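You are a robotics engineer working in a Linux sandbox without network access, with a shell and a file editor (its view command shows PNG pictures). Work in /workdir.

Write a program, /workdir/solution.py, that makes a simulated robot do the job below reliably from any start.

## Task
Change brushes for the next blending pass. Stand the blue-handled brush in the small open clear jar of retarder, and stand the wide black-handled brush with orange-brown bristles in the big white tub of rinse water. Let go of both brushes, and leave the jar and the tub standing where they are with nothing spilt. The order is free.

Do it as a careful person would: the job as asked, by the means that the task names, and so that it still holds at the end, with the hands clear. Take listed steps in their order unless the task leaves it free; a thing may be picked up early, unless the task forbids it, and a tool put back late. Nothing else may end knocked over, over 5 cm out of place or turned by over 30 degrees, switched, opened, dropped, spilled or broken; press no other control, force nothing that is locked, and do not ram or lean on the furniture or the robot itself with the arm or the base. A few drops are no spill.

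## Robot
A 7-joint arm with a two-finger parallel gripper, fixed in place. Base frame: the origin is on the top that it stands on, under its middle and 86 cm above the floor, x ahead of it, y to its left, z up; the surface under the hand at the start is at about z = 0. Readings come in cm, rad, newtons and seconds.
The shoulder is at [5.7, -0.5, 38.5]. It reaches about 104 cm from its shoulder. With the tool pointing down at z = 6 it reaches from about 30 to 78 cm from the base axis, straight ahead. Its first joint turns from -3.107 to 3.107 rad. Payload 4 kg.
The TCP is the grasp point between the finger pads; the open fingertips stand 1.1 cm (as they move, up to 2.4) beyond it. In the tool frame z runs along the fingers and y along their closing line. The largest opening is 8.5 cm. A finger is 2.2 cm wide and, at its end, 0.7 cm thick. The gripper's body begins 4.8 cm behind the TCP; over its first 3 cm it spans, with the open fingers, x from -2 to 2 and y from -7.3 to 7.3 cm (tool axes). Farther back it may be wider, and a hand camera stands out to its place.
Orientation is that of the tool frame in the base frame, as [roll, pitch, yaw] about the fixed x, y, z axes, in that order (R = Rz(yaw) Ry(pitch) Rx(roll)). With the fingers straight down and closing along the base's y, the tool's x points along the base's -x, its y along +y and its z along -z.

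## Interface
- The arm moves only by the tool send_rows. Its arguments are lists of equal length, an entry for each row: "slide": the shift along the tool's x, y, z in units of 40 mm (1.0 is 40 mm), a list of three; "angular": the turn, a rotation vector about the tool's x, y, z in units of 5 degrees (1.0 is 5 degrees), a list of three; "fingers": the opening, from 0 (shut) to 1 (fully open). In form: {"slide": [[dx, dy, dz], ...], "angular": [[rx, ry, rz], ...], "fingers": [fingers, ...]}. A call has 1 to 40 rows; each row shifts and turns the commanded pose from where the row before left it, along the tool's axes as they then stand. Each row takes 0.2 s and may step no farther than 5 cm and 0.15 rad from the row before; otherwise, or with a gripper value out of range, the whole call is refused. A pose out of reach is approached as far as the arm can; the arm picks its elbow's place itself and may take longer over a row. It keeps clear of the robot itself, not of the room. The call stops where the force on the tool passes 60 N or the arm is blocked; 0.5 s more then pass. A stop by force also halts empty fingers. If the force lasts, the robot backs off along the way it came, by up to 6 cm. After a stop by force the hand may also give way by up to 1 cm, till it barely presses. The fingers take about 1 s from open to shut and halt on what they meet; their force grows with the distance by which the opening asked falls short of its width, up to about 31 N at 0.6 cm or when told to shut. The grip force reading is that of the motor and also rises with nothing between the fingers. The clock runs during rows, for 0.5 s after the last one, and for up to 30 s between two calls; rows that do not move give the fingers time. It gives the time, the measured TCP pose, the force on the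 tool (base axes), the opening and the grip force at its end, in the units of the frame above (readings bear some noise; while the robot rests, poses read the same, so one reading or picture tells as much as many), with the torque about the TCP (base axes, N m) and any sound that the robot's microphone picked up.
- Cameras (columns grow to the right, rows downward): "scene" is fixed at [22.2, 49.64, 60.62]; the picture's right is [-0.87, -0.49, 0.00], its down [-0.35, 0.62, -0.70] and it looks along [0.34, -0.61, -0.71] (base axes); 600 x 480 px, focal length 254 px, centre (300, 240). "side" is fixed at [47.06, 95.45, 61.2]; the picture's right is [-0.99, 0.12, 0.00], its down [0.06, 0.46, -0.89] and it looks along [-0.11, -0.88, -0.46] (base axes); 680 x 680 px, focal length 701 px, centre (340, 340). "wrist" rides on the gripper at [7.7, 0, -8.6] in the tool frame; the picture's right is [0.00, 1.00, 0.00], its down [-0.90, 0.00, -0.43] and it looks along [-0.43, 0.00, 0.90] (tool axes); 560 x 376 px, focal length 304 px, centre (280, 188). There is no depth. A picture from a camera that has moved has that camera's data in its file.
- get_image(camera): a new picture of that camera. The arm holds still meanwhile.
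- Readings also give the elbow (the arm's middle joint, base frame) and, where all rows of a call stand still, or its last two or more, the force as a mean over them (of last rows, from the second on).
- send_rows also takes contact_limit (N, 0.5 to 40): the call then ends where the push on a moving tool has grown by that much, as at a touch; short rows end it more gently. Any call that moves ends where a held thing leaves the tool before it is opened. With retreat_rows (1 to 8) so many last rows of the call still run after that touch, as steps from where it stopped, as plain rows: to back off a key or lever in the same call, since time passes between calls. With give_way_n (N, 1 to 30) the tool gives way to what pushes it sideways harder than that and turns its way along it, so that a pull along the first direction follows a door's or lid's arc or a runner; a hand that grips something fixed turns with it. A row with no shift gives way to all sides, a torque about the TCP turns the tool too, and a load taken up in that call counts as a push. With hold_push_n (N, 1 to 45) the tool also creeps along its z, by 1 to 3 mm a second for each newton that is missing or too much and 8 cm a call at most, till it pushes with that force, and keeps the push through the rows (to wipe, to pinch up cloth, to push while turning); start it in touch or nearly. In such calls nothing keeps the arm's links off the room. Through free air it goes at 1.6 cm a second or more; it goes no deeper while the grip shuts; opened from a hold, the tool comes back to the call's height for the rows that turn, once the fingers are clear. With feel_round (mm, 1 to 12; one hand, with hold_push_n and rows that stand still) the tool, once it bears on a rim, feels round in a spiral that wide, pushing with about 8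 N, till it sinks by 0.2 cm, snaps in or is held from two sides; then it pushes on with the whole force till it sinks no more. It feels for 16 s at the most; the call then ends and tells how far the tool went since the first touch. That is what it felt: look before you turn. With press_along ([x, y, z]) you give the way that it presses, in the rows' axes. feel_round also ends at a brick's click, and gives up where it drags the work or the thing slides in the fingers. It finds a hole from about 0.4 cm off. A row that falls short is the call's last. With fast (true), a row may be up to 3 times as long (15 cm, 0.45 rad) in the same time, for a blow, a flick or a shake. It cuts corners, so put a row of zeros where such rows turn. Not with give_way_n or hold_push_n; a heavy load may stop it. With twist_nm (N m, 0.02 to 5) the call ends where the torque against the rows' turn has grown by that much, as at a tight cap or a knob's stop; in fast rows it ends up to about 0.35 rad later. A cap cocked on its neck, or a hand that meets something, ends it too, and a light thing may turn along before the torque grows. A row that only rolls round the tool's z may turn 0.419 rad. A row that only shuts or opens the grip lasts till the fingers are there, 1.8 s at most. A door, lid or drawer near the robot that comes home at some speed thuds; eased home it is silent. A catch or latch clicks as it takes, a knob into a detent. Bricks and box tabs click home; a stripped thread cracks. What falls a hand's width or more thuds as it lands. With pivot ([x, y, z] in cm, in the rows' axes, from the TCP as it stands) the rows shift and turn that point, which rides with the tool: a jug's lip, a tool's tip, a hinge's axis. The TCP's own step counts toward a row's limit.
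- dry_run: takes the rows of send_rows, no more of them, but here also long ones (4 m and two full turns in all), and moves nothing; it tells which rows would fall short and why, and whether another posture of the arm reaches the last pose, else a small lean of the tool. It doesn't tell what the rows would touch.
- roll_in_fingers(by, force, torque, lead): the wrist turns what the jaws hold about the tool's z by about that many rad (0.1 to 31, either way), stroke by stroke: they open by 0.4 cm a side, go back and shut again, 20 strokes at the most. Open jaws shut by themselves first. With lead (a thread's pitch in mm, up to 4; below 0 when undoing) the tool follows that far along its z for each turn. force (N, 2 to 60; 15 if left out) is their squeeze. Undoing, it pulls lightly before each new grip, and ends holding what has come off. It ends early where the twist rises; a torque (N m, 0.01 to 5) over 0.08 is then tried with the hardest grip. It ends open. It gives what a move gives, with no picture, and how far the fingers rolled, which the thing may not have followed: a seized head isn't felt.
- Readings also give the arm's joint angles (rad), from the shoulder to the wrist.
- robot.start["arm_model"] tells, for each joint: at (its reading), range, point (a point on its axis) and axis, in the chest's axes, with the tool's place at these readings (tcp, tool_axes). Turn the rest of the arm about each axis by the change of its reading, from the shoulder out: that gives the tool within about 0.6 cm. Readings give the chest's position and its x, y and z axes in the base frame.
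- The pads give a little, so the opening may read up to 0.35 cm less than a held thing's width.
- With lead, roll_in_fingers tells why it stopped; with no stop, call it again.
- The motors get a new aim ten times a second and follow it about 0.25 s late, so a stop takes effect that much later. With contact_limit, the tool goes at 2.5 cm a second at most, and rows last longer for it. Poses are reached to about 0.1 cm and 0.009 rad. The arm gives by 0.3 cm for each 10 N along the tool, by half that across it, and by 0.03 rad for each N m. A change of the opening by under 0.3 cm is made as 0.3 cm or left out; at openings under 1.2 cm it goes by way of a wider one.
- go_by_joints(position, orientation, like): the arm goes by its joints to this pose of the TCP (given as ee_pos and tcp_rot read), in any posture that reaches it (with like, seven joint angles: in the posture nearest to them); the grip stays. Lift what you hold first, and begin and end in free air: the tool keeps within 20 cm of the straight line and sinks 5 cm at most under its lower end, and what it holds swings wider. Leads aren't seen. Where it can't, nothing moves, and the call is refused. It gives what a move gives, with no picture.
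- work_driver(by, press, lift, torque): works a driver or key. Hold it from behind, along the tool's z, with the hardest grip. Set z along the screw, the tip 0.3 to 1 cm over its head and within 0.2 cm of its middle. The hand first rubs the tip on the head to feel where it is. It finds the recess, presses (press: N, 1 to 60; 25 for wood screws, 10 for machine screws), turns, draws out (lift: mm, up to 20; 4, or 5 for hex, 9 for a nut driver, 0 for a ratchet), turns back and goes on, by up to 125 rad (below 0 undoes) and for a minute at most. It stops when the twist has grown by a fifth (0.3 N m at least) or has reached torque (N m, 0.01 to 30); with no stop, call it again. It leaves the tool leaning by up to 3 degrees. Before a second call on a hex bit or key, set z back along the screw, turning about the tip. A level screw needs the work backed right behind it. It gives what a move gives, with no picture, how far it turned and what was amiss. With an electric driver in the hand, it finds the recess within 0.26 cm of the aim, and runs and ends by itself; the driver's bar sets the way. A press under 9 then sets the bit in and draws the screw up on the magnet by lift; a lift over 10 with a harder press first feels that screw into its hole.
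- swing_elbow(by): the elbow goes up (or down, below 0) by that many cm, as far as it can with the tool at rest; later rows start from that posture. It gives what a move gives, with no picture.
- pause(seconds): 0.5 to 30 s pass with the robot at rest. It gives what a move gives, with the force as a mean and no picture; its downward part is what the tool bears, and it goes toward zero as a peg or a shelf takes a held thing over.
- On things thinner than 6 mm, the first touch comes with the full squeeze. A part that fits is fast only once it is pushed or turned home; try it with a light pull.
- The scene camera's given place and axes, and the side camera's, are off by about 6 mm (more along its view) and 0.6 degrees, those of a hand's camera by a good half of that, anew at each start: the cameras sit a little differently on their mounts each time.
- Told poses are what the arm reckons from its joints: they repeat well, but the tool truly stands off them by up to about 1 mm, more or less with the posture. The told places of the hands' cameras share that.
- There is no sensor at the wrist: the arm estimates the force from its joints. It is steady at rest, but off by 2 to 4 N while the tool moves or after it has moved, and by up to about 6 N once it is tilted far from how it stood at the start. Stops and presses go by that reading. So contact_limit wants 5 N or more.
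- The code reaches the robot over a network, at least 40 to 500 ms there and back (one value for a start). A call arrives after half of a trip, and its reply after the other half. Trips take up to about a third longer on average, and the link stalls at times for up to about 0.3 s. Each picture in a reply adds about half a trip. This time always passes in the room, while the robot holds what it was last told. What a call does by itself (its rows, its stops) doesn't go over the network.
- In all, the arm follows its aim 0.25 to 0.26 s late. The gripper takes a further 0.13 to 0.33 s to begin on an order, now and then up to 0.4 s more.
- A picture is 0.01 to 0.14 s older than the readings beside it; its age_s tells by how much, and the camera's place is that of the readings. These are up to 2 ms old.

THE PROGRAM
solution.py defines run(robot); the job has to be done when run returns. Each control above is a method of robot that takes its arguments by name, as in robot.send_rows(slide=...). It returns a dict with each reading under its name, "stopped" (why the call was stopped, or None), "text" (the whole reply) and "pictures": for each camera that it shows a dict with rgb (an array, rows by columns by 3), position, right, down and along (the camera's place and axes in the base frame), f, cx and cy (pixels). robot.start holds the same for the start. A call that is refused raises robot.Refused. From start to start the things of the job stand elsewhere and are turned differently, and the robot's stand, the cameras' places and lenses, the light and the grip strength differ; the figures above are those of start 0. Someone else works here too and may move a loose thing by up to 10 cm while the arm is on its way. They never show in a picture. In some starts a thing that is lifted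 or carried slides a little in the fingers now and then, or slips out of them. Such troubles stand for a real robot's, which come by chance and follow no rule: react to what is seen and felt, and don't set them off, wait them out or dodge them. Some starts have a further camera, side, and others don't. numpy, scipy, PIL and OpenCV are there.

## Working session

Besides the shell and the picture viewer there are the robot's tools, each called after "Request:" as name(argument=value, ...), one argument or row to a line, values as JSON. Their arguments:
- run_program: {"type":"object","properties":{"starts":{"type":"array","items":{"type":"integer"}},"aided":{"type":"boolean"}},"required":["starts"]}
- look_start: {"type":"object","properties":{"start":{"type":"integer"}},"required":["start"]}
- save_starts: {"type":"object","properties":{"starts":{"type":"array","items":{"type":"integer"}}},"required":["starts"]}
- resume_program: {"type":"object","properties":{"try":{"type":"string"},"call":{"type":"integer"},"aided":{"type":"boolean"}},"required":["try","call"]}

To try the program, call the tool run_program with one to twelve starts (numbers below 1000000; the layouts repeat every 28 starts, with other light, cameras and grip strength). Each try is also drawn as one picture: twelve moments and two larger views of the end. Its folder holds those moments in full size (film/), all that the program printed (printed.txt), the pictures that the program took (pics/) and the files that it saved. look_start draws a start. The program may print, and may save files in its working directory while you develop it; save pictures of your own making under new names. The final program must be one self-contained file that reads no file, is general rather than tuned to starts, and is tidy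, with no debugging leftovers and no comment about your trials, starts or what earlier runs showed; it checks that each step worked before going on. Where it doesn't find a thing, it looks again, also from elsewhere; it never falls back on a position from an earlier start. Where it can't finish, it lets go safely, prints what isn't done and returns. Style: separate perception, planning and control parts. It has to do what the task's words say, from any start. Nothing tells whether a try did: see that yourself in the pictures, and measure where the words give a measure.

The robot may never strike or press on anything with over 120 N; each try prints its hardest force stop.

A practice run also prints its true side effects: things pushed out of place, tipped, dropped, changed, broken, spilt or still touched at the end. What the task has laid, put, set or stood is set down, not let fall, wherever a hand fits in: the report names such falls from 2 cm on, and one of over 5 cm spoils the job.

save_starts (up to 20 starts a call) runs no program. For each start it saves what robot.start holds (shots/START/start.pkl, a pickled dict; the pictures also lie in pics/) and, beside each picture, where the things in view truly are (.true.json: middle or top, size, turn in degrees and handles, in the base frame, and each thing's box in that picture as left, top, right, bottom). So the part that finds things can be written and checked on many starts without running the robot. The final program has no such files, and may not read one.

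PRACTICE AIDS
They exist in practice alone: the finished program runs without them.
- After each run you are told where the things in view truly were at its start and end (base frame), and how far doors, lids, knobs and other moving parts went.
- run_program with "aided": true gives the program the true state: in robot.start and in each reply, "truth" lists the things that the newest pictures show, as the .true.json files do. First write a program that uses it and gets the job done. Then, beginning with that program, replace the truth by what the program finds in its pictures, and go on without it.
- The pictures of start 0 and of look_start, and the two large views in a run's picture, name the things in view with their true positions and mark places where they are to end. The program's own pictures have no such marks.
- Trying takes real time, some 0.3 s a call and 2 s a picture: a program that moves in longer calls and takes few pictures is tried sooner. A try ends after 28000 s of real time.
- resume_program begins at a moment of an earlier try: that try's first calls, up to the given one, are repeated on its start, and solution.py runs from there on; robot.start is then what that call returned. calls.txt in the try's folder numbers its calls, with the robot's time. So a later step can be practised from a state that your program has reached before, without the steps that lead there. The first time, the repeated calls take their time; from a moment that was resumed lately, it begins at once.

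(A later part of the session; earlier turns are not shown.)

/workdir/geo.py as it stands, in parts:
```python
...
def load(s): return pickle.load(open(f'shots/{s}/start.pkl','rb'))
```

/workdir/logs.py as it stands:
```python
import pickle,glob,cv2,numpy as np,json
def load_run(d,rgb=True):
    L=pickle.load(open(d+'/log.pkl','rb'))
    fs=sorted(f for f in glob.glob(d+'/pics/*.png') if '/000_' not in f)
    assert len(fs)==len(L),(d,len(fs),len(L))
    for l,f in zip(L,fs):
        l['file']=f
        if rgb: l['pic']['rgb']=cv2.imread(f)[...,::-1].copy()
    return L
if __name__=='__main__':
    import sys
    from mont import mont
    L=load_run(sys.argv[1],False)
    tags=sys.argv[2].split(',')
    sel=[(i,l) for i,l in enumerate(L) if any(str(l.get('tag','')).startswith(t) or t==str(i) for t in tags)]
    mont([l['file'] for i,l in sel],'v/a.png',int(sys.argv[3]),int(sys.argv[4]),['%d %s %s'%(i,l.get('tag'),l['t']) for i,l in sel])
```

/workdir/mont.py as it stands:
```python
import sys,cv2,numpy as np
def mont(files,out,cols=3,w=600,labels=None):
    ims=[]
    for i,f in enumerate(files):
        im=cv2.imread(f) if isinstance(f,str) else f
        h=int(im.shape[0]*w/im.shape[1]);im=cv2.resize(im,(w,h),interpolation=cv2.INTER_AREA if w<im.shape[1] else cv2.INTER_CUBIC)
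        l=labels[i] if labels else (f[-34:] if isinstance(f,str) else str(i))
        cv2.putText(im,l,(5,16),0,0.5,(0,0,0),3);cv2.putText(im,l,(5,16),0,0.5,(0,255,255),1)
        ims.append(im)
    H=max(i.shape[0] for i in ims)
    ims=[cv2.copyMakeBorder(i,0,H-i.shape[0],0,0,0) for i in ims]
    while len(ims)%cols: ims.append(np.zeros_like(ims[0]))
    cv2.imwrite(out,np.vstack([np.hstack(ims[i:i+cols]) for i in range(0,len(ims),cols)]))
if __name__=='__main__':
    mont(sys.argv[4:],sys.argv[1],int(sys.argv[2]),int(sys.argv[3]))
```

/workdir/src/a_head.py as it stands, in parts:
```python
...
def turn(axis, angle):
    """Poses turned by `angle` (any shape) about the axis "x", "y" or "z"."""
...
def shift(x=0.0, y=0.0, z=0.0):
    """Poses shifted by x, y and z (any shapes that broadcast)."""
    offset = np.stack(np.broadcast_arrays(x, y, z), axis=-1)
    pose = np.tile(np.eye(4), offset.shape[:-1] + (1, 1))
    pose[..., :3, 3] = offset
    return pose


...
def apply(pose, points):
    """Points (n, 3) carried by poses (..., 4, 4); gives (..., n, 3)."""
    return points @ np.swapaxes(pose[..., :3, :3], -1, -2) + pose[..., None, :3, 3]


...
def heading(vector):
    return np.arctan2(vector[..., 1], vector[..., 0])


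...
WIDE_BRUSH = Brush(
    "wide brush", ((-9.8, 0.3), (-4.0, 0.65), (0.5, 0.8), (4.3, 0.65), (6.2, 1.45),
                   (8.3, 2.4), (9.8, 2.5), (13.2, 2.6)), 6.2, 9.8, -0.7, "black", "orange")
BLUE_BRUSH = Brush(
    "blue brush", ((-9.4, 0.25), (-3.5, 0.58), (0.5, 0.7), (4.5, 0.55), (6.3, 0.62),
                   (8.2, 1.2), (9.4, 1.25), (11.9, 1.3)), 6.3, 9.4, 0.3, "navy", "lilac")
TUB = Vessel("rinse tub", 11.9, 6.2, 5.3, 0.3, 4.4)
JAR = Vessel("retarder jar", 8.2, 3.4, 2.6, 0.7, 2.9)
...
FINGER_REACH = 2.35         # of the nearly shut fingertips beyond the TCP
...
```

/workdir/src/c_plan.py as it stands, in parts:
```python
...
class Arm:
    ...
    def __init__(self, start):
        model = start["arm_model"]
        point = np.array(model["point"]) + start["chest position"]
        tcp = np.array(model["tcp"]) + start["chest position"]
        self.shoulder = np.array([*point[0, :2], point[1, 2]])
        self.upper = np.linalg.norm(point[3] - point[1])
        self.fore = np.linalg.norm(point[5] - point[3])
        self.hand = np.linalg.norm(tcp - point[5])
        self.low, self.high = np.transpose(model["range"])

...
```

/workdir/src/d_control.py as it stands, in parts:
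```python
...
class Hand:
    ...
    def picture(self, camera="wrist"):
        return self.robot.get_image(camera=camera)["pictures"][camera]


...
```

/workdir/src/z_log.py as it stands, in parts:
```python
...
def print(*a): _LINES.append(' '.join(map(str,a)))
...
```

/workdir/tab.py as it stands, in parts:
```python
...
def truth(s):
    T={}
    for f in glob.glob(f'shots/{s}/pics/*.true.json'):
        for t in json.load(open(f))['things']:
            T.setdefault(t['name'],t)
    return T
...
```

Request:
run_program(
  starts=[1,2,7,11,13,27],
  aided=true,
)

```text
start 1: the program ran to its end; ended at 412 s after 249 calls; force stops 0; side effects: none; picture: runs/005_start1/film.png
truly, at the start (base frame, cm): blue flat brush middle [54.7, 41.0, 0.6], turned 178.0 degrees; drying retarder jar middle [61.9, 63.2, 4.1], turned -52.0 degrees; wide flat brush middle [42.1, 11.6, 0.6], turned 44.0 degrees; rinse water tub middle [79.1, -17.9, 5.9], turned 58.0 degrees; cobalt blue tube cap middle [42.7, -3.3, 2.0], turned -117.0 degrees; cobalt blue paint tube middle [46.0, 2.3, 1.1], turned -117.0 degrees; primary yellow paint tube middle [33.8, -8.3, 1.1], turned -123.0 degrees; primary yellow tube cap middle [29.9, -13.4, 2.0], turned -123.0 degrees; striped study canvas middle [41.7, -18.4, 0.9], turned -129.0 degrees; primary red paint tube middle [26.8, -5.5, 1.1], turned -135.0 degrees; mist bottle button middle [72.3, -0.4, 9.7], slid to -0.0 (shut 0.0, open 0.6)
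truly, at the end (base frame, cm): blue flat brush middle [65.3, 63.4, 10.9], turned -176.0 degrees; drying retarder jar middle [61.9, 63.2, 4.1], turned -52.0 degrees; wide flat brush middle [82.9, -20.0, 11.7], turned 154.0 degrees; rinse water tub middle [79.1, -17.9, 5.9], turned 58.0 degrees; blue flat brush bristles middle [60.0, 63.0, 1.8], turned to 0.7 degrees (shut 0.0, open 55.0)
truly, parts that move: mist bottle button slides from 0 (shut) to 6 (open) mm: -0 at the start, -0 to -0 on the way, -0 at the end; wide flat brush bristles turns from 0 (shut) to 55 (open) degrees: 0.6 at the start, -0.5 to 21.2 on the way, 0.1 at the end; blue flat brush bristles turns from 0 (shut) to 55 (open) degrees: 0.4 at the start, -2.1 to 0.7 on the way, 0.7 at the end; glasses left arm turns from 0 (shut) to 77 (open) degrees: -0 at the start, -0 to -0 on the way, -0 at the end; glasses right arm turns from 0 (shut) to 87 (open) degrees: 0 at the start, 0 to 0 on the way, 0 at the end

start 2: the program ran to its end; ended at 177 s after 115 calls; force stops 0; side effects: none; picture: runs/005_start2/film.png
truly, at the start (base frame, cm): blue flat brush middle [59.3, 35.9, 0.6], turned -133.0 degrees; drying retarder jar middle [61.6, 58.1, 4.1], turned 166.0 degrees; wide flat brush middle [27.2, 13.5, 0.6], turned 5.0 degrees; rinse water tub middle [62.7, -23.8, 5.9], turned 25.0 degrees; wide flat brush bristles middle [38.5, 14.6, 0.6], turned to 0.6 degrees (shut 0.0, open 55.0); blue flat brush bristles middle [52.1, 28.3, 0.4], turned to 0.4 degrees (shut 0.0, open 55.0)
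truly, at the end (base frame, cm): blue flat brush middle [62.4, 61.4, 10.9], turned -104.0 degrees; drying retarder jar middle [61.6, 58.1, 4.1], turned 166.0 degrees; wide flat brush middle [64.7, -27.6, 11.6], turned 120.0 degrees; rinse water tub middle [62.7, -23.8, 5.9], turned 25.0 degrees; blue flat brush bristles middle [61.2, 56.2, 1.8], turned to 0.8 degrees (shut 0.0, open 55.0)
truly, parts that move: wide flat brush bristles turns from 0 (shut) to 55 (open) degrees: 0.6 at the start, -24.2 to 0.6 on the way, -0.1 at the end; blue flat brush bristles turns from 0 (shut) to 55 (open) degrees: 0.4 at the start, -7 to 0.8 on the way, 0.8 at the end; mist bottle button slides from 0 (shut) to 6 (open) mm: -0 at the start, -0 to -0 on the way, -0 at the end; glasses left arm turns from 0 (shut) to 77 (open) degrees: -0 at the start, -0 to -0 on the way, -0 at the end; glasses right arm turns from 0 (shut) to 87 (open) degrees: 0 at the start, 0 to 0 on the way, 0 at the end

start 7: the program ran to its end; ended at 375 s after 201 calls; force stops 0; side effects: none; picture: runs/005_start7/film.png
truly, at the start (base frame, cm): blue flat brush middle [53.0, 39.9, 0.6], turned -70.0 degrees; drying retarder jar middle [78.1, 59.6, 4.1], turned -125.0 degrees; wide flat brush middle [23.5, 10.6, 0.6], turned 58.0 degrees; rinse water tub middle [72.0, -18.4, 5.9], turned 150.0 degrees; mist bottle button middle [72.3, -0.4, 9.7], slid to -0.0 (shut 0.0, open 0.6); cobalt blue tube cap middle [42.7, -3.3, 2.0], turned -117.0 degrees; striped study canvas middle [41.7, -18.4, 0.9], turned -129.0 degrees; mist bottle pump head middle [72.3, -0.4, 4.7], turned 115.0 degrees; cobalt blue paint tube middle [46.0, 2.3, 1.1], turned -117.0 degrees; primary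 yellow paint tube middle [33.8, -8.3, 1.1], turned -123.0 degrees; mist bottle middle [72.3, -0.4, 3.7], turned 115.0 degrees; primary red paint tube middle [26.8, -5.5, 1.1], turned -135.0 degrees
truly, at the end (base frame, cm): blue flat brush middle [80.0, 62.4, 10.9], turned -122.0 degrees; drying retarder jar middle [78.1, 59.6, 4.1], turned -125.0 degrees; wide flat brush middle [75.7, -20.5, 11.6], turned 149.0 degrees; rinse water tub middle [72.0, -18.4, 5.9], turned 150.0 degrees; blue flat brush bristles middle [77.2, 57.9, 1.8], turned to 0.7 degrees (shut 0.0, open 55.0)
truly, parts that move: mist bottle button slides from 0 (shut) to 6 (open) mm: -0 at the start, -0 to -0 on the way, -0 at the end; blue flat brush bristles turns from 0 (shut) to 55 (open) degrees: 0.4 at the start, -1.2 to 0.7 on the way, 0.7 at the end; glasses left arm turns from 0 (shut) to 77 (open) degrees: -0 at the start, -0 to -0 on the way, -0 at the end; glasses right arm turns from 0 (shut) to 87 (open) degrees: 0 at the start, 0 to 0 on the way, 0 at the end; wide flat brush bristles turns from 0 (shut) to 55 (open) degrees: 0.6 at the start, -30.2 to 0.6 on the way, -0 at the end

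start 11: the program ran to its end; ended at 380 s after 229 calls; force stops 0; side effects: none; picture: runs/005_start11/film.png
truly, at the start (base frame, cm): blue flat brush middle [63.4, 52.0, 0.6], turned -148.0 degrees; drying retarder jar middle [52.9, 63.6, 4.1], turned 67.0 degrees; wide flat brush middle [29.1, 18.6, 0.6], turned 7.0 degrees; rinse water tub middle [75.7, -14.4, 5.9], turned -138.0 degrees; cobalt blue paint tube middle [42.5, 5.8, 1.1], turned -117.0 degrees; cobalt blue tube cap middle [39.2, 0.3, 2.0], turned -117.0 degrees; wide flat brush bristles middle [40.4, 20.1, 0.6], turned to 0.6 degrees (shut 0.0, open 55.0); mist bottle button middle [68.7, 3.1, 9.7], slid to -0.0 (shut 0.0, open 0.6); mist bottle pump head middle [68.7, 3.1, 4.7], turned 115.0 degrees; primary yellow paint tube middle [30.3, -4.8, 1.1], turned -123.0 degrees
truly, at the end (base frame, cm): blue flat brush middle [56.0, 65.0, 10.9], turned -157.0 degrees; drying retarder jar middle [52.9, 63.7, 4.1], turned 67.0 degrees; wide flat brush middle [78.8, -17.3, 11.6], turned 139.0 degrees; rinse water tub middle [75.7, -14.4, 5.9], turned -138.0 degrees; blue flat brush bristles middle [51.2, 62.9, 1.8], turned to 0.7 degrees (shut 0.0, open 55.0)
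truly, parts that move: wide flat brush bristles turns from 0 (shut) to 55 (open) degrees: 0.6 at the start, -21.7 to 0.6 on the way, -0.1 at the end; mist bottle button slides from 0 (shut) to 6 (open) mm: -0 at the start, -0 to -0 on the way, -0 at the end; glasses left arm turns from 0 (shut) to 77 (open) degrees: -0 at the start, -0 to -0 on the way, -0 at the end; glasses right arm turns from 0 (shut) to 87 (open) degrees: 0 at the start, 0 to 0 on the way, 0 at the end; blue flat brush bristles turns from 0 (shut) to 55 (open) degrees: 0.4 at the start, -20.5 to 0.7 on the way, 0.7 at the end

start 13: the program ran to its end; ended at 186 s after 98 calls; force stops 0; side effects: none; picture: runs/005_start13/film.png
truly, at the start (base frame, cm): blue flat brush middle [40.8, 46.3, 0.6], turned 2.0 degrees; drying retarder jar middle [72.5, 72.1, 4.1], turned 69.0 degrees; wide flat brush middle [28.0, 21.9, 0.6], turned 75.0 degrees; rinse water tub middle [72.4, -13.1, 5.9], turned -78.0 degrees; cobalt blue tube cap middle [39.2, 0.3, 2.0], turned -117.0 degrees; striped study canvas middle [38.2, -14.8, 0.9], turned -129.0 degrees; cobalt blue paint tube middle [42.5, 5.8, 1.1], turned -117.0 degrees; primary yellow paint tube middle [30.3, -4.8, 1.1], turned -123.0 degrees; primary yellow tube cap middle [26.4, -9.9, 2.0], turned -123.0 degrees; mist bottle button middle [68.7, 3.1, 9.7], slid to -0.0 (shut 0.0, open 0.6); mist bottle pump head middle [68.7, 3.1, 4.7], turned 115.0 degrees; primary red paint tube middle [23.3, -1.9, 1.1], turned -135.0 degrees; primary red tube cap middle [18.4, -6.2, 2.0], turned -135.0 degrees
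truly, at the end (base frame, cm): blue flat brush middle [70.4, 69.3, 11.0], turned 55.0 degrees; drying retarder jar middle [72.4, 72.0, 4.1], turned 69.0 degrees; wide flat brush middle [75.5, -16.0, 11.6], turned 137.0 degrees; rinse water tub middle [72.4, -13.1, 5.9], turned -78.0 degrees; blue flat brush bristles middle [73.5, 73.5, 1.9], turned to -0.6 degrees (shut 0.0, open 55.0)
truly, parts that move: mist bottle button slides from 0 (shut) to 6 (open) mm: -0 at the start, -0 to -0 on the way, -0 at the end; glasses left arm turns from 0 (shut) to 77 (open) degrees: -0 at the start, -0 to -0 on the way, -0 at the end; glasses right arm turns from 0 (shut) to 87 (open) degrees: 0 at the start, 0 to 0 on the way, 0 at the end; wide flat brush bristles turns from 0 (shut) to 55 (open) degrees: 0.6 at the start, -22.2 to 0.6 on the way, -0 at the end; blue flat brush bristles turns from 0 (shut) to 55 (open) degrees: 0.4 at the start, -0.6 to 0.8 on the way, -0.6 at the end

start 27: the program ran to its end; ended at 191 s after 111 calls; force stops 0; side effects: none; picture: runs/005_start27/film.png
truly, at the start (base frame, cm): blue flat brush middle [17.1, -20.0, 0.6], turned -91.0 degrees; drying retarder jar middle [8.1, 32.6, 4.1], turned 148.0 degrees; wide flat brush middle [-1.2, -39.3, 0.6], turned 36.0 degrees; rinse water tub middle [65.8, -26.2, 5.9], turned 3.0 degrees; cobalt blue paint tube middle [31.0, -35.9, 1.1], turned -72.0 degrees; cobalt blue tube cap middle [32.5, -42.1, 2.0], turned -72.0 degrees; mist bottle button middle [51.4, -19.2, 9.7], slid to -0.0 (shut 0.0, open 0.6); mist bottle pump head middle [51.4, -19.2, 4.7], turned 160.0 degrees; blue flat brush bristles middle [17.0, -30.5, 0.4], turned to 0.4 degrees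 (shut 0.0, open 55.0); primary yellow paint tube middle [29.8, -52.0, 1.1], turned -78.0 degrees
truly, at the end (base frame, cm): blue flat brush middle [4.7, 32.5, 10.9], turned 3.0 degrees; drying retarder jar middle [8.1, 32.6, 4.1], turned 148.0 degrees; wide flat brush middle [69.7, -24.4, 11.6], turned -156.0 degrees; rinse water tub middle [65.8, -26.2, 5.9], turned 3.0 degrees; blue flat brush bristles middle [9.9, 32.8, 1.8], turned to 0.8 degrees (shut 0.0, open 55.0)
truly, parts that move: mist bottle button slides from 0 (shut) to 6 (open) mm: -0 at the start, -0 to -0 on the way, -0 at the end; blue flat brush bristles turns from 0 (shut) to 55 (open) degrees: 0.4 at the start, -6.9 to 0.8 on the way, 0.8 at the end; glasses left arm turns from 0 (shut) to 77 (open) degrees: -0 at the start, -0 to -0 on the way, -0 at the end; glasses right arm turns from 0 (shut) to 87 (open) degrees: 0 at the start, 0 to 0 on the way, 0 at the end; wide flat brush bristles turns from 0 (shut) to 55 (open) degrees: 0.6 at the start, -21.9 to 0.6 on the way, 0.1 at the end
```

```bash
cd /workdir; cat > notes.py <<'E'
import sys,re
for d in sys.argv[1:]:
    print('==',d)
    for l in open(d+'/notes.txt').read().split('\n'):
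        if 'in hand change' in l:
            a=re.findall(r'[-\d.]+',l.split('change')[1])
            if float(a[0])<.25 and float(a[1])<.04: continue
        if l.startswith(('touch True','backed','shut 1','lay touch False','stand touch False')) or 'the force on the tool changed' in l: continue
        print(l[:170])
E
python3 notes.py runs/005*
```

```text
== runs/005_start1
   TRUTH moved 37.7 wide flat brush [42.1, 11.6, 0.6] [40.7, 13.2, 0.6] 44.0 35.0
   TRUTH moved 37.7 wide flat brush [40.7, 13.2, 0.6] [38.0, 16.6, 0.6] 35.0 19.0
Setback with the wide brush: the brush has been moved
   TRUTH moved 39.1 wide flat brush [38.0, 16.6, 0.6] [35.8, 22.1, 0.6] 19.0 -17.0
Setback with the wide brush: the brush has been moved
    62.4 send_rows stopped in row 3: the held thing left the tool; the commanded pose is  []
Setback with the wide brush: the brush has left the fingers
    111.5 send_rows stopped in row 3: the held thing left the tool; the commanded pose is  []
Setback with the wide brush: the brush has left the fingers
    163.5 go_by_joints the held thing left the tool; the commanded pose is now the measured o []
Setback with the wide brush: a free move did not get through (the held thing left the tool; the commanded pose is now the measured one)
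stand1 in hand change [0.96 0.11] [ 0.   6.6 -0.1] [ 0.93  0.08 -0.19] 1.51
    265.2 send_rows stopped in row 6: the held thing left the tool; the commanded pose is  []
Setback with the blue brush: the brush has left the fingers
lifted in hand change [0.27 0.15] [0.  8.5 0.6] [-0.04 -0.05  0.26] 1.51
lay touch True 0.1863915721530205 [1.7, -0.1, 1.9]
    343.0 send_rows stopped in row 3: the held thing left the tool; the commanded pose is  []
Setback with the blue brush: the brush has left the fingers
stand1 in hand change [0.48 0.03] [ 0.3  1.6 -0.1] [ 0.42  0.24 -0.02] 1.48
== runs/005_start11
    43.3 send_rows stopped in row 6: the held thing left the tool; the commanded pose is  []
Setback with the wide brush: a straight move ended 1.7 cm short (stopped in row 6: the held thing left the tool; the commanded pose is now the measured one)
    88.9 send_rows stopped in row 4: the held thing left the tool; the commanded pose is  []
Setback with the wide brush: a straight move ended 5.0 cm short (stopped in row 4: the held thing left the tool; the commanded pose is now the measured one)
lay touch True -0.0599999999999965 [-0.4, 0.6, 2.0]
stand1 in hand change [0.19 0.05] [ 0.3  3.  -0.3] [ 0.14 -0.02 -0.13] 1.6
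    226.5 send_rows stopped in row 5: the held thing left the tool; the commanded pose is  []
Setback with the blue brush: a straight move ended 3.2 cm short (stopped in row 5: the held thing left the tool; the commanded pose is now the measured one)
lifted in hand change [0.   0.04] [-1.4  1.5  0.5] [-0.  0. -0.] 1.54
lay in hand change [0.15 0.05] [ 1.   2.3 -1.1] [-0.02  0.03  0.14] 1.54
    309.6 go_by_joints the held thing left the tool; the commanded pose is now the measured o ['heard: thud']
Setback with the blue brush: a free move did not get through (the held thing left the tool; the commanded pose is now the measured one)
stand1 in hand change [0.3  0.04] [0.2 2.  0.2] [ 0.28 -0.04 -0.11] 1.47
down in hand change [0.39 0.01] [ 0.3  0.4 -0.6] [ 0.38 -0.01  0.12] 1.44
== runs/005_start13
== runs/005_start2
== runs/005_start27
   TRUTH moved 44.5 wide flat brush [-1.2, -39.3, 0.6] [5.6, -45.8, 0.6] 36.0 76.0
Setback with the wide brush: the brush has been moved
lay touch True 0.01313502997878091 [-0.8, 1.0, 2.7]
== runs/005_start7
   TRUTH moved 42.5 wide flat brush [23.5, 10.6, 0.6] [27.4, 15.4, 0.6] 58.0 60.0
Setback with the wide brush: the brush has been moved
   TRUTH moved 44.2 wide flat brush [27.6, 15.7, 0.6] [28.2, 16.4, 0.6] 60.0 60.0
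lay touch True 0.019999999999997353 [2.4, -1.8, 0.6]
stand1 in hand change [0.33 0.11] [0.4 6.5 1. ] [ 0.27  0.17 -0.1 ] 1.6
stand3 in hand change [0.32 0.01] [-0.   0.3  0. ] [ 0.31 -0.02 -0.06] 1.56
touch False -0.34594138406528163 [0.6, -1.8, 5.1]
    154.6 send_rows stopped in row 6: the held thing left the tool; the commanded pose is  ['heard: thud']
Setback with the blue brush: the brush has left the fingers
touch False -0.33594138406528185 [2.0, -3.4, 5.1]
    217.0 send_rows stopped in row 4: the held thing left the tool; the commanded pose is  []
Setback with the blue brush: a straight move ended 5.6 cm short (stopped in row 4: the held thing left the tool; the commanded pose is now the measured one)
    280.0 send_rows stopped in row 3: the held thing left the tool; the commanded pose is  []
Setback with the blue brush: the brush has left the fingers
```

```bash
cd /workdir && cat > drops.py <<'E'
import sys,numpy as np
from logs import load_run
for d in sys.argv[1:]:
    M=[eval(l) for l in open(d+'/moves.txt')];L=load_run(d,False);print('==',d)
    t0=None
    for i,m in enumerate(M):
        if i and m[5]<2.5 and M[i-1][5]>3: t0=m[0];z0=m[2][2];i0=i
        if i and t0 and m[5]>3: print('  held ok %.1f s'%(m[0]-t0));t0=None
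        if m[7] and 'held thing' in m[7]:
            l=[l for l in L if l['t']<=t0][-1];tool=l['tool']
            n=[l for l in L if l['t']>m[0]+20][0]
            print('  drop %.1f s after grip, call +%d %s, tool z %.1f tilt %.0f'%(m[0]-t0,i-i0,m[1],m[2][2],np.degrees(np.arccos(-tool[2,2]))),m[2][:2],m[5],[(t['centre'],t['tilt']) for k,t in n['all'].items() if k.endswith('brush') and np.linalg.norm(np.array(t['centre'][:2])-m[2][:2])<15]);t0=None
E
python3 drops.py runs/005_start{1,7,11}
```

```text
== runs/005_start1
  drop 1.3 s after grip, call +1 send_rows, tool z 5.7 tilt 45 [34.32, 22.55] 0.0 [([35.6, 22.4, 0.6], 0)]
  drop 1.2 s after grip, call +1 send_rows, tool z 5.7 tilt 45 [34.1, 22.93] 0.0 [([35.3, 22.2, 0.6], 0)]
  drop 5.7 s after grip, call +3 go_by_joints, tool z 20.6 tilt 45 [44.19, 20.45] 0.0 [([35.4, 27.0, 0.6], 180)]
  held ok 25.0 s
  drop 3.2 s after grip, call +2 send_rows, tool z 17.1 tilt 0 [52.77, 41.11] 0.0 [([57.9, 40.7, 0.6], 1)]
  held ok 14.4 s
  drop 1.3 s after grip, call +1 send_rows, tool z 5.7 tilt 45 [58.14, 40.04] 0.0 [([58.0, 40.3, 0.6], 1)]
  held ok 21.5 s
== runs/005_start7
  held ok 13.4 s
  held ok 24.9 s
  drop 3.8 s after grip, call +2 send_rows, tool z 17.3 tilt 35 [52.89, 40.08] 0.0 [([53.3, 39.3, 0.6], 1)]
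  drop 2.6 s after grip, call +2 send_rows, tool z 11.6 tilt 35 [53.21, 39.51] 0.0 [([53.6, 39.1, 0.6], 1)]
  drop 1.4 s after grip, call +1 send_rows, tool z 5.7 tilt 35 [53.53, 39.25] 0.0 [([53.6, 39.2, 0.6], 1)]
  held ok 22.7 s
== runs/005_start11
  drop 3.0 s after grip, call +2 send_rows, tool z 15.6 tilt 23 [30.93, 18.83] 0.0 [([27.0, 18.1, 0.6], 0)]
  drop 2.7 s after grip, call +2 send_rows, tool z 12.3 tilt 30 [29.22, 18.44] 0.0 [([25.6, 17.9, 0.6], 0)]
  held ok 13.2 s
  held ok 26.5 s
  drop 3.2 s after grip, call +2 send_rows, tool z 14.1 tilt 23 [61.78, 51.1] 0.0 [([64.4, 52.7, 0.6], 1)]
  held ok 17.5 s
  drop 5.4 s after grip, call +3 go_by_joints, tool z 22.0 tilt 45 [47.25, 44.96] 0.0 [([48.1, 44.2, 0.6], 1)]
  held ok 22.7 s
```

```bash
cd /workdir && cat > src/b_view.py <<'E'
# ======================================================================================
# Perception
# ======================================================================================

def ramp(value, zero, one):
    """0 at `zero`, 1 at `one`, straight between them and level outside."""
    return np.clip((value - zero) / (one - zero), 0, 1)


def blur(image, sigma):
    return cv2.GaussianBlur(image, (0, 0), sigma)


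def disc(radius):
    return cv2.getStructuringElement(cv2.MORPH_ELLIPSE, (2 * radius + 1, 2 * radius + 1))


class View:
    """A wrist picture with its geometry, its edge directions and its colour classes."""

    def __init__(self, picture, tool, opening):
        self.tool = tool
        self.position = np.array(picture["position"])
        self.axes = np.array([picture["right"], picture["down"], picture["along"]])
        self.focal = picture["f"]
        self.centre = np.array([picture["cx"], picture["cy"]]) - 0.5
        rgb = picture["rgb"].astype(np.float32)
        self.seen = np.ones(rgb.shape[:2], np.float32)
        for side in (-1, 1):
            half = opening / 2
            finger = [(1.1, half, FINGER_REACH), (-1.1, half, FINGER_REACH),
                      (-1.1, half + 1.0, FINGER_REACH), (-1.1, half + 1.7, -0.5), (-2, half, -4)]
            links = [(-1.1, half + 0.3, -1), (-1.5, half + 3.2, -1.2), (0, 9, -4), (-4, 9, -7),
                     (-4, 0, -7), (-4, 0, -5)]
            for part in (finger, links):
                self.hide(apply(tool, np.array(part) * (1, side, 1)), 9)
        smooth = blur(rgb, 0.8)
        pale = smooth.min(axis=2)
        brightest = pale > np.percentile(pale[self.seen > 0], 85) - 1
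        self.white = np.median(smooth[brightest], axis=0)
        self.colour = smooth / self.white
        self.edges = self.edge_field(self.colour)

    @staticmethod
    def edge_field(colour):
        """Edge normals as doubled-angle vectors, scaled by the contrast round about."""
        dx = cv2.Sobel(colour, cv2.CV_32F, 1, 0, scale=1 / 8)
        dy = cv2.Sobel(colour, cv2.CV_32F, 0, 1, scale=1 / 8)
        xx, yy, xy = (blur(part.mean(axis=2), 0.7) for part in (dx * dx, dy * dy, dx * dy))
        energy = xx + yy
        scale = np.sqrt((energy + 2e-5) * (0.5 * energy + blur(energy, 2.5) + 2e-5))
        return np.dstack([(xx - yy) / scale, 2 * xy / scale])

    def project(self, points):
        local = (points - self.position) @ self.axes.T
        return self.centre + self.focal * local[..., :2] / np.maximum(local[..., 2:], 0.5)

    def at_height(self, pixels, height):
        """Where the rays through pixels meet a level plane; NaN where they don't."""
        rays = np.insert((pixels - self.centre) / self.focal, 2, 1, axis=-1) @ self.axes
        length = np.where(rays[..., 2:] < -0.2, (height - self.position[2]) / rays[..., 2:], np.nan)
        return self.position + length * rays

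    def hide(self, points, margin):
        """Leaves out the part of the picture that a body with these corners covers."""
        hull = cv2.convexHull(self.project(points).astype(np.int32))
        cv2.fillConvexPoly(self.seen, hull, 0)
        cv2.polylines(self.seen, [hull], True, 0, 2 * margin)

    @staticmethod
    def sample(image, pixels):
        """The image's values at pixels (rows, columns, 2); 0 outside it."""
        parts = np.array_split(pixels.astype(np.float32), 1 + len(pixels) // 30000)
        return np.concatenate([cv2.remap(image, part, None, cv2.INTER_LINEAR) for part in parts])

    def edge_match(self, points, ahead):
        """How well edges run from `points` toward `ahead`, and whether the points are seen."""
        pixels = self.project(points)
        way = self.project(ahead) - pixels
        u, v = way[..., 0], way[..., 1]
        field, seen = self.sample(self.edges, pixels), self.sample(self.seen, pixels)
        match = (field[..., 0] * (v * v - u * u) - 2 * field[..., 1] * u * v) / (u * u + v * v + 1e-9)
        return match * seen, seen


E
cat > data.py <<'E'
import glob,pickle,numpy as np
from logs import load_run
exec(open('src/a_head.py').read(),globals())
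NAMES={WIDE_BRUSH:'wide flat brush',BLUE_BRUSH:'blue flat brush',TUB:'rinse water tub',JAR:'drying retarder jar'}
def true_pose(T,name):
    t=T[name];c=np.array(t['centre']);b=T.get(name+' bristles')
    if 'brush' not in name: return shift(*c[:2])
    if c[2]<0.8: return shift(*c)@turn('z',np.radians(t['yaw']))
    if b is None: return None
    x=np.array(b['pivot'])-c;x/=np.linalg.norm(x);y=np.array(b['axis']);y=y-x*(x@y);y/=np.linalg.norm(y)
    P=shift(*c);P[:3,:3]=np.stack([x,y,np.cross(x,y)],1);return P
def shots():
    from tab import truth
    for s in sorted(int(f.split('/')[1]) for f in glob.glob('shots/*')):
        d=pickle.load(open(f'shots/{s}/start.pkl','rb'));T=shift(*d['ee_pos']);T[:3,:3]=Rotation.from_euler('xyz',d['tcp_rot']).as_matrix()
        yield dict(pic=d['pictures']['wrist'],tool=T,opening=8.5,tag='shot',all=truth(s),truth=[],load=None,file=f'shots/{s}/pics/000_wrist.png',run=f'shot{s}',i=0)
def items(pat='runs/00[4-9]*'):
    for d in sorted(glob.glob(pat)):
        try: L=load_run(d)
        except Exception as e: print('skip',d,e);continue
        for i,l in enumerate(L):
            l['run']=d[5:];l['i']=i
            if 'tool' in l: yield l
E
cat > rings.py <<'E'
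from data import *
exec(open('src/b_view.py').read())
from mont import mont
import itertools
out=[];ms=[]
for ves,rr,zz in((JAR,np.arange(2,4,.05),np.arange(0,9.5,.15)),(TUB,np.arange(3.5,7,.05),np.arange(0,13,.15))):
    acc=np.zeros((2,len(zz),len(rr)));n=np.zeros_like(acc)+1e-6
    Z,R=np.meshgrid(zz,rr,indexing='ij')
    done={}
    for l in items():
        if l['tag'] not in('survey','vessel','stand1'): continue
        if NAMES[ves] not in l['all']: continue
        c=true_pose(l['all'],NAMES[ves])[:3,3]
        v=View(l['pic'],l['tool'],l['opening'])
        if l['tag']=='vessel' and len(ms)<2: ms.append((l['pic']['rgb'][...,::-1]*(.5+.5*v.seen[...,None])).astype(np.uint8));ms.append(np.uint8(np.clip(np.linalg.norm(v.edges,axis=2)*200,0,255))[...,None].repeat(3,2))
        if v.sample(v.seen,v.project(c+[0,0,6])[None,None])[0,0]<1: continue
        a0=heading(c-v.position)
        a=a0+np.linspace(-np.pi/2,1.5*np.pi,40,endpoint=False)
        def ring(a): return c+np.stack([R.reshape(-1,1)*np.cos(a),R.reshape(-1,1)*np.sin(a),Z.reshape(-1,1)+0*a],-1)
        m,s=v.edge_match(ring(a),ring(a+.02))
        for h in (0,1):
            acc[h]+=m[:,20*h:20*h+20].sum(1).reshape(Z.shape);n[h]+=s[:,20*h:20*h+20].sum(1).reshape(Z.shape)
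    for h in (0,1):
        A=(acc/n)[h];im=cv2.applyColorMap(np.uint8(np.clip(A,0,.8)/.8*255),cv2.COLORMAP_JET)
        im=cv2.resize(im,None,fx=6,fy=6,interpolation=0)[::-1].copy()
        for z in range(int(zz[-1])+1): cv2.putText(im,str(z),(2,int(im.shape[0]-z/.15*6)),0,.4,(255,255,255))
        for r in np.arange(rr[0],rr[-1],.5): cv2.putText(im,'|%.1f'%r,(int((r-rr[0])/.05*6),12),0,.4,(255,255,255))
        out.append(cv2.copyMakeBorder(im,0,530-im.shape[0],0,5,0))
cv2.imwrite('v/a.png',np.hstack(out));mont(ms,'v/b.png',2,560)
E
python3 rings.py
```

```text
(no output)
```

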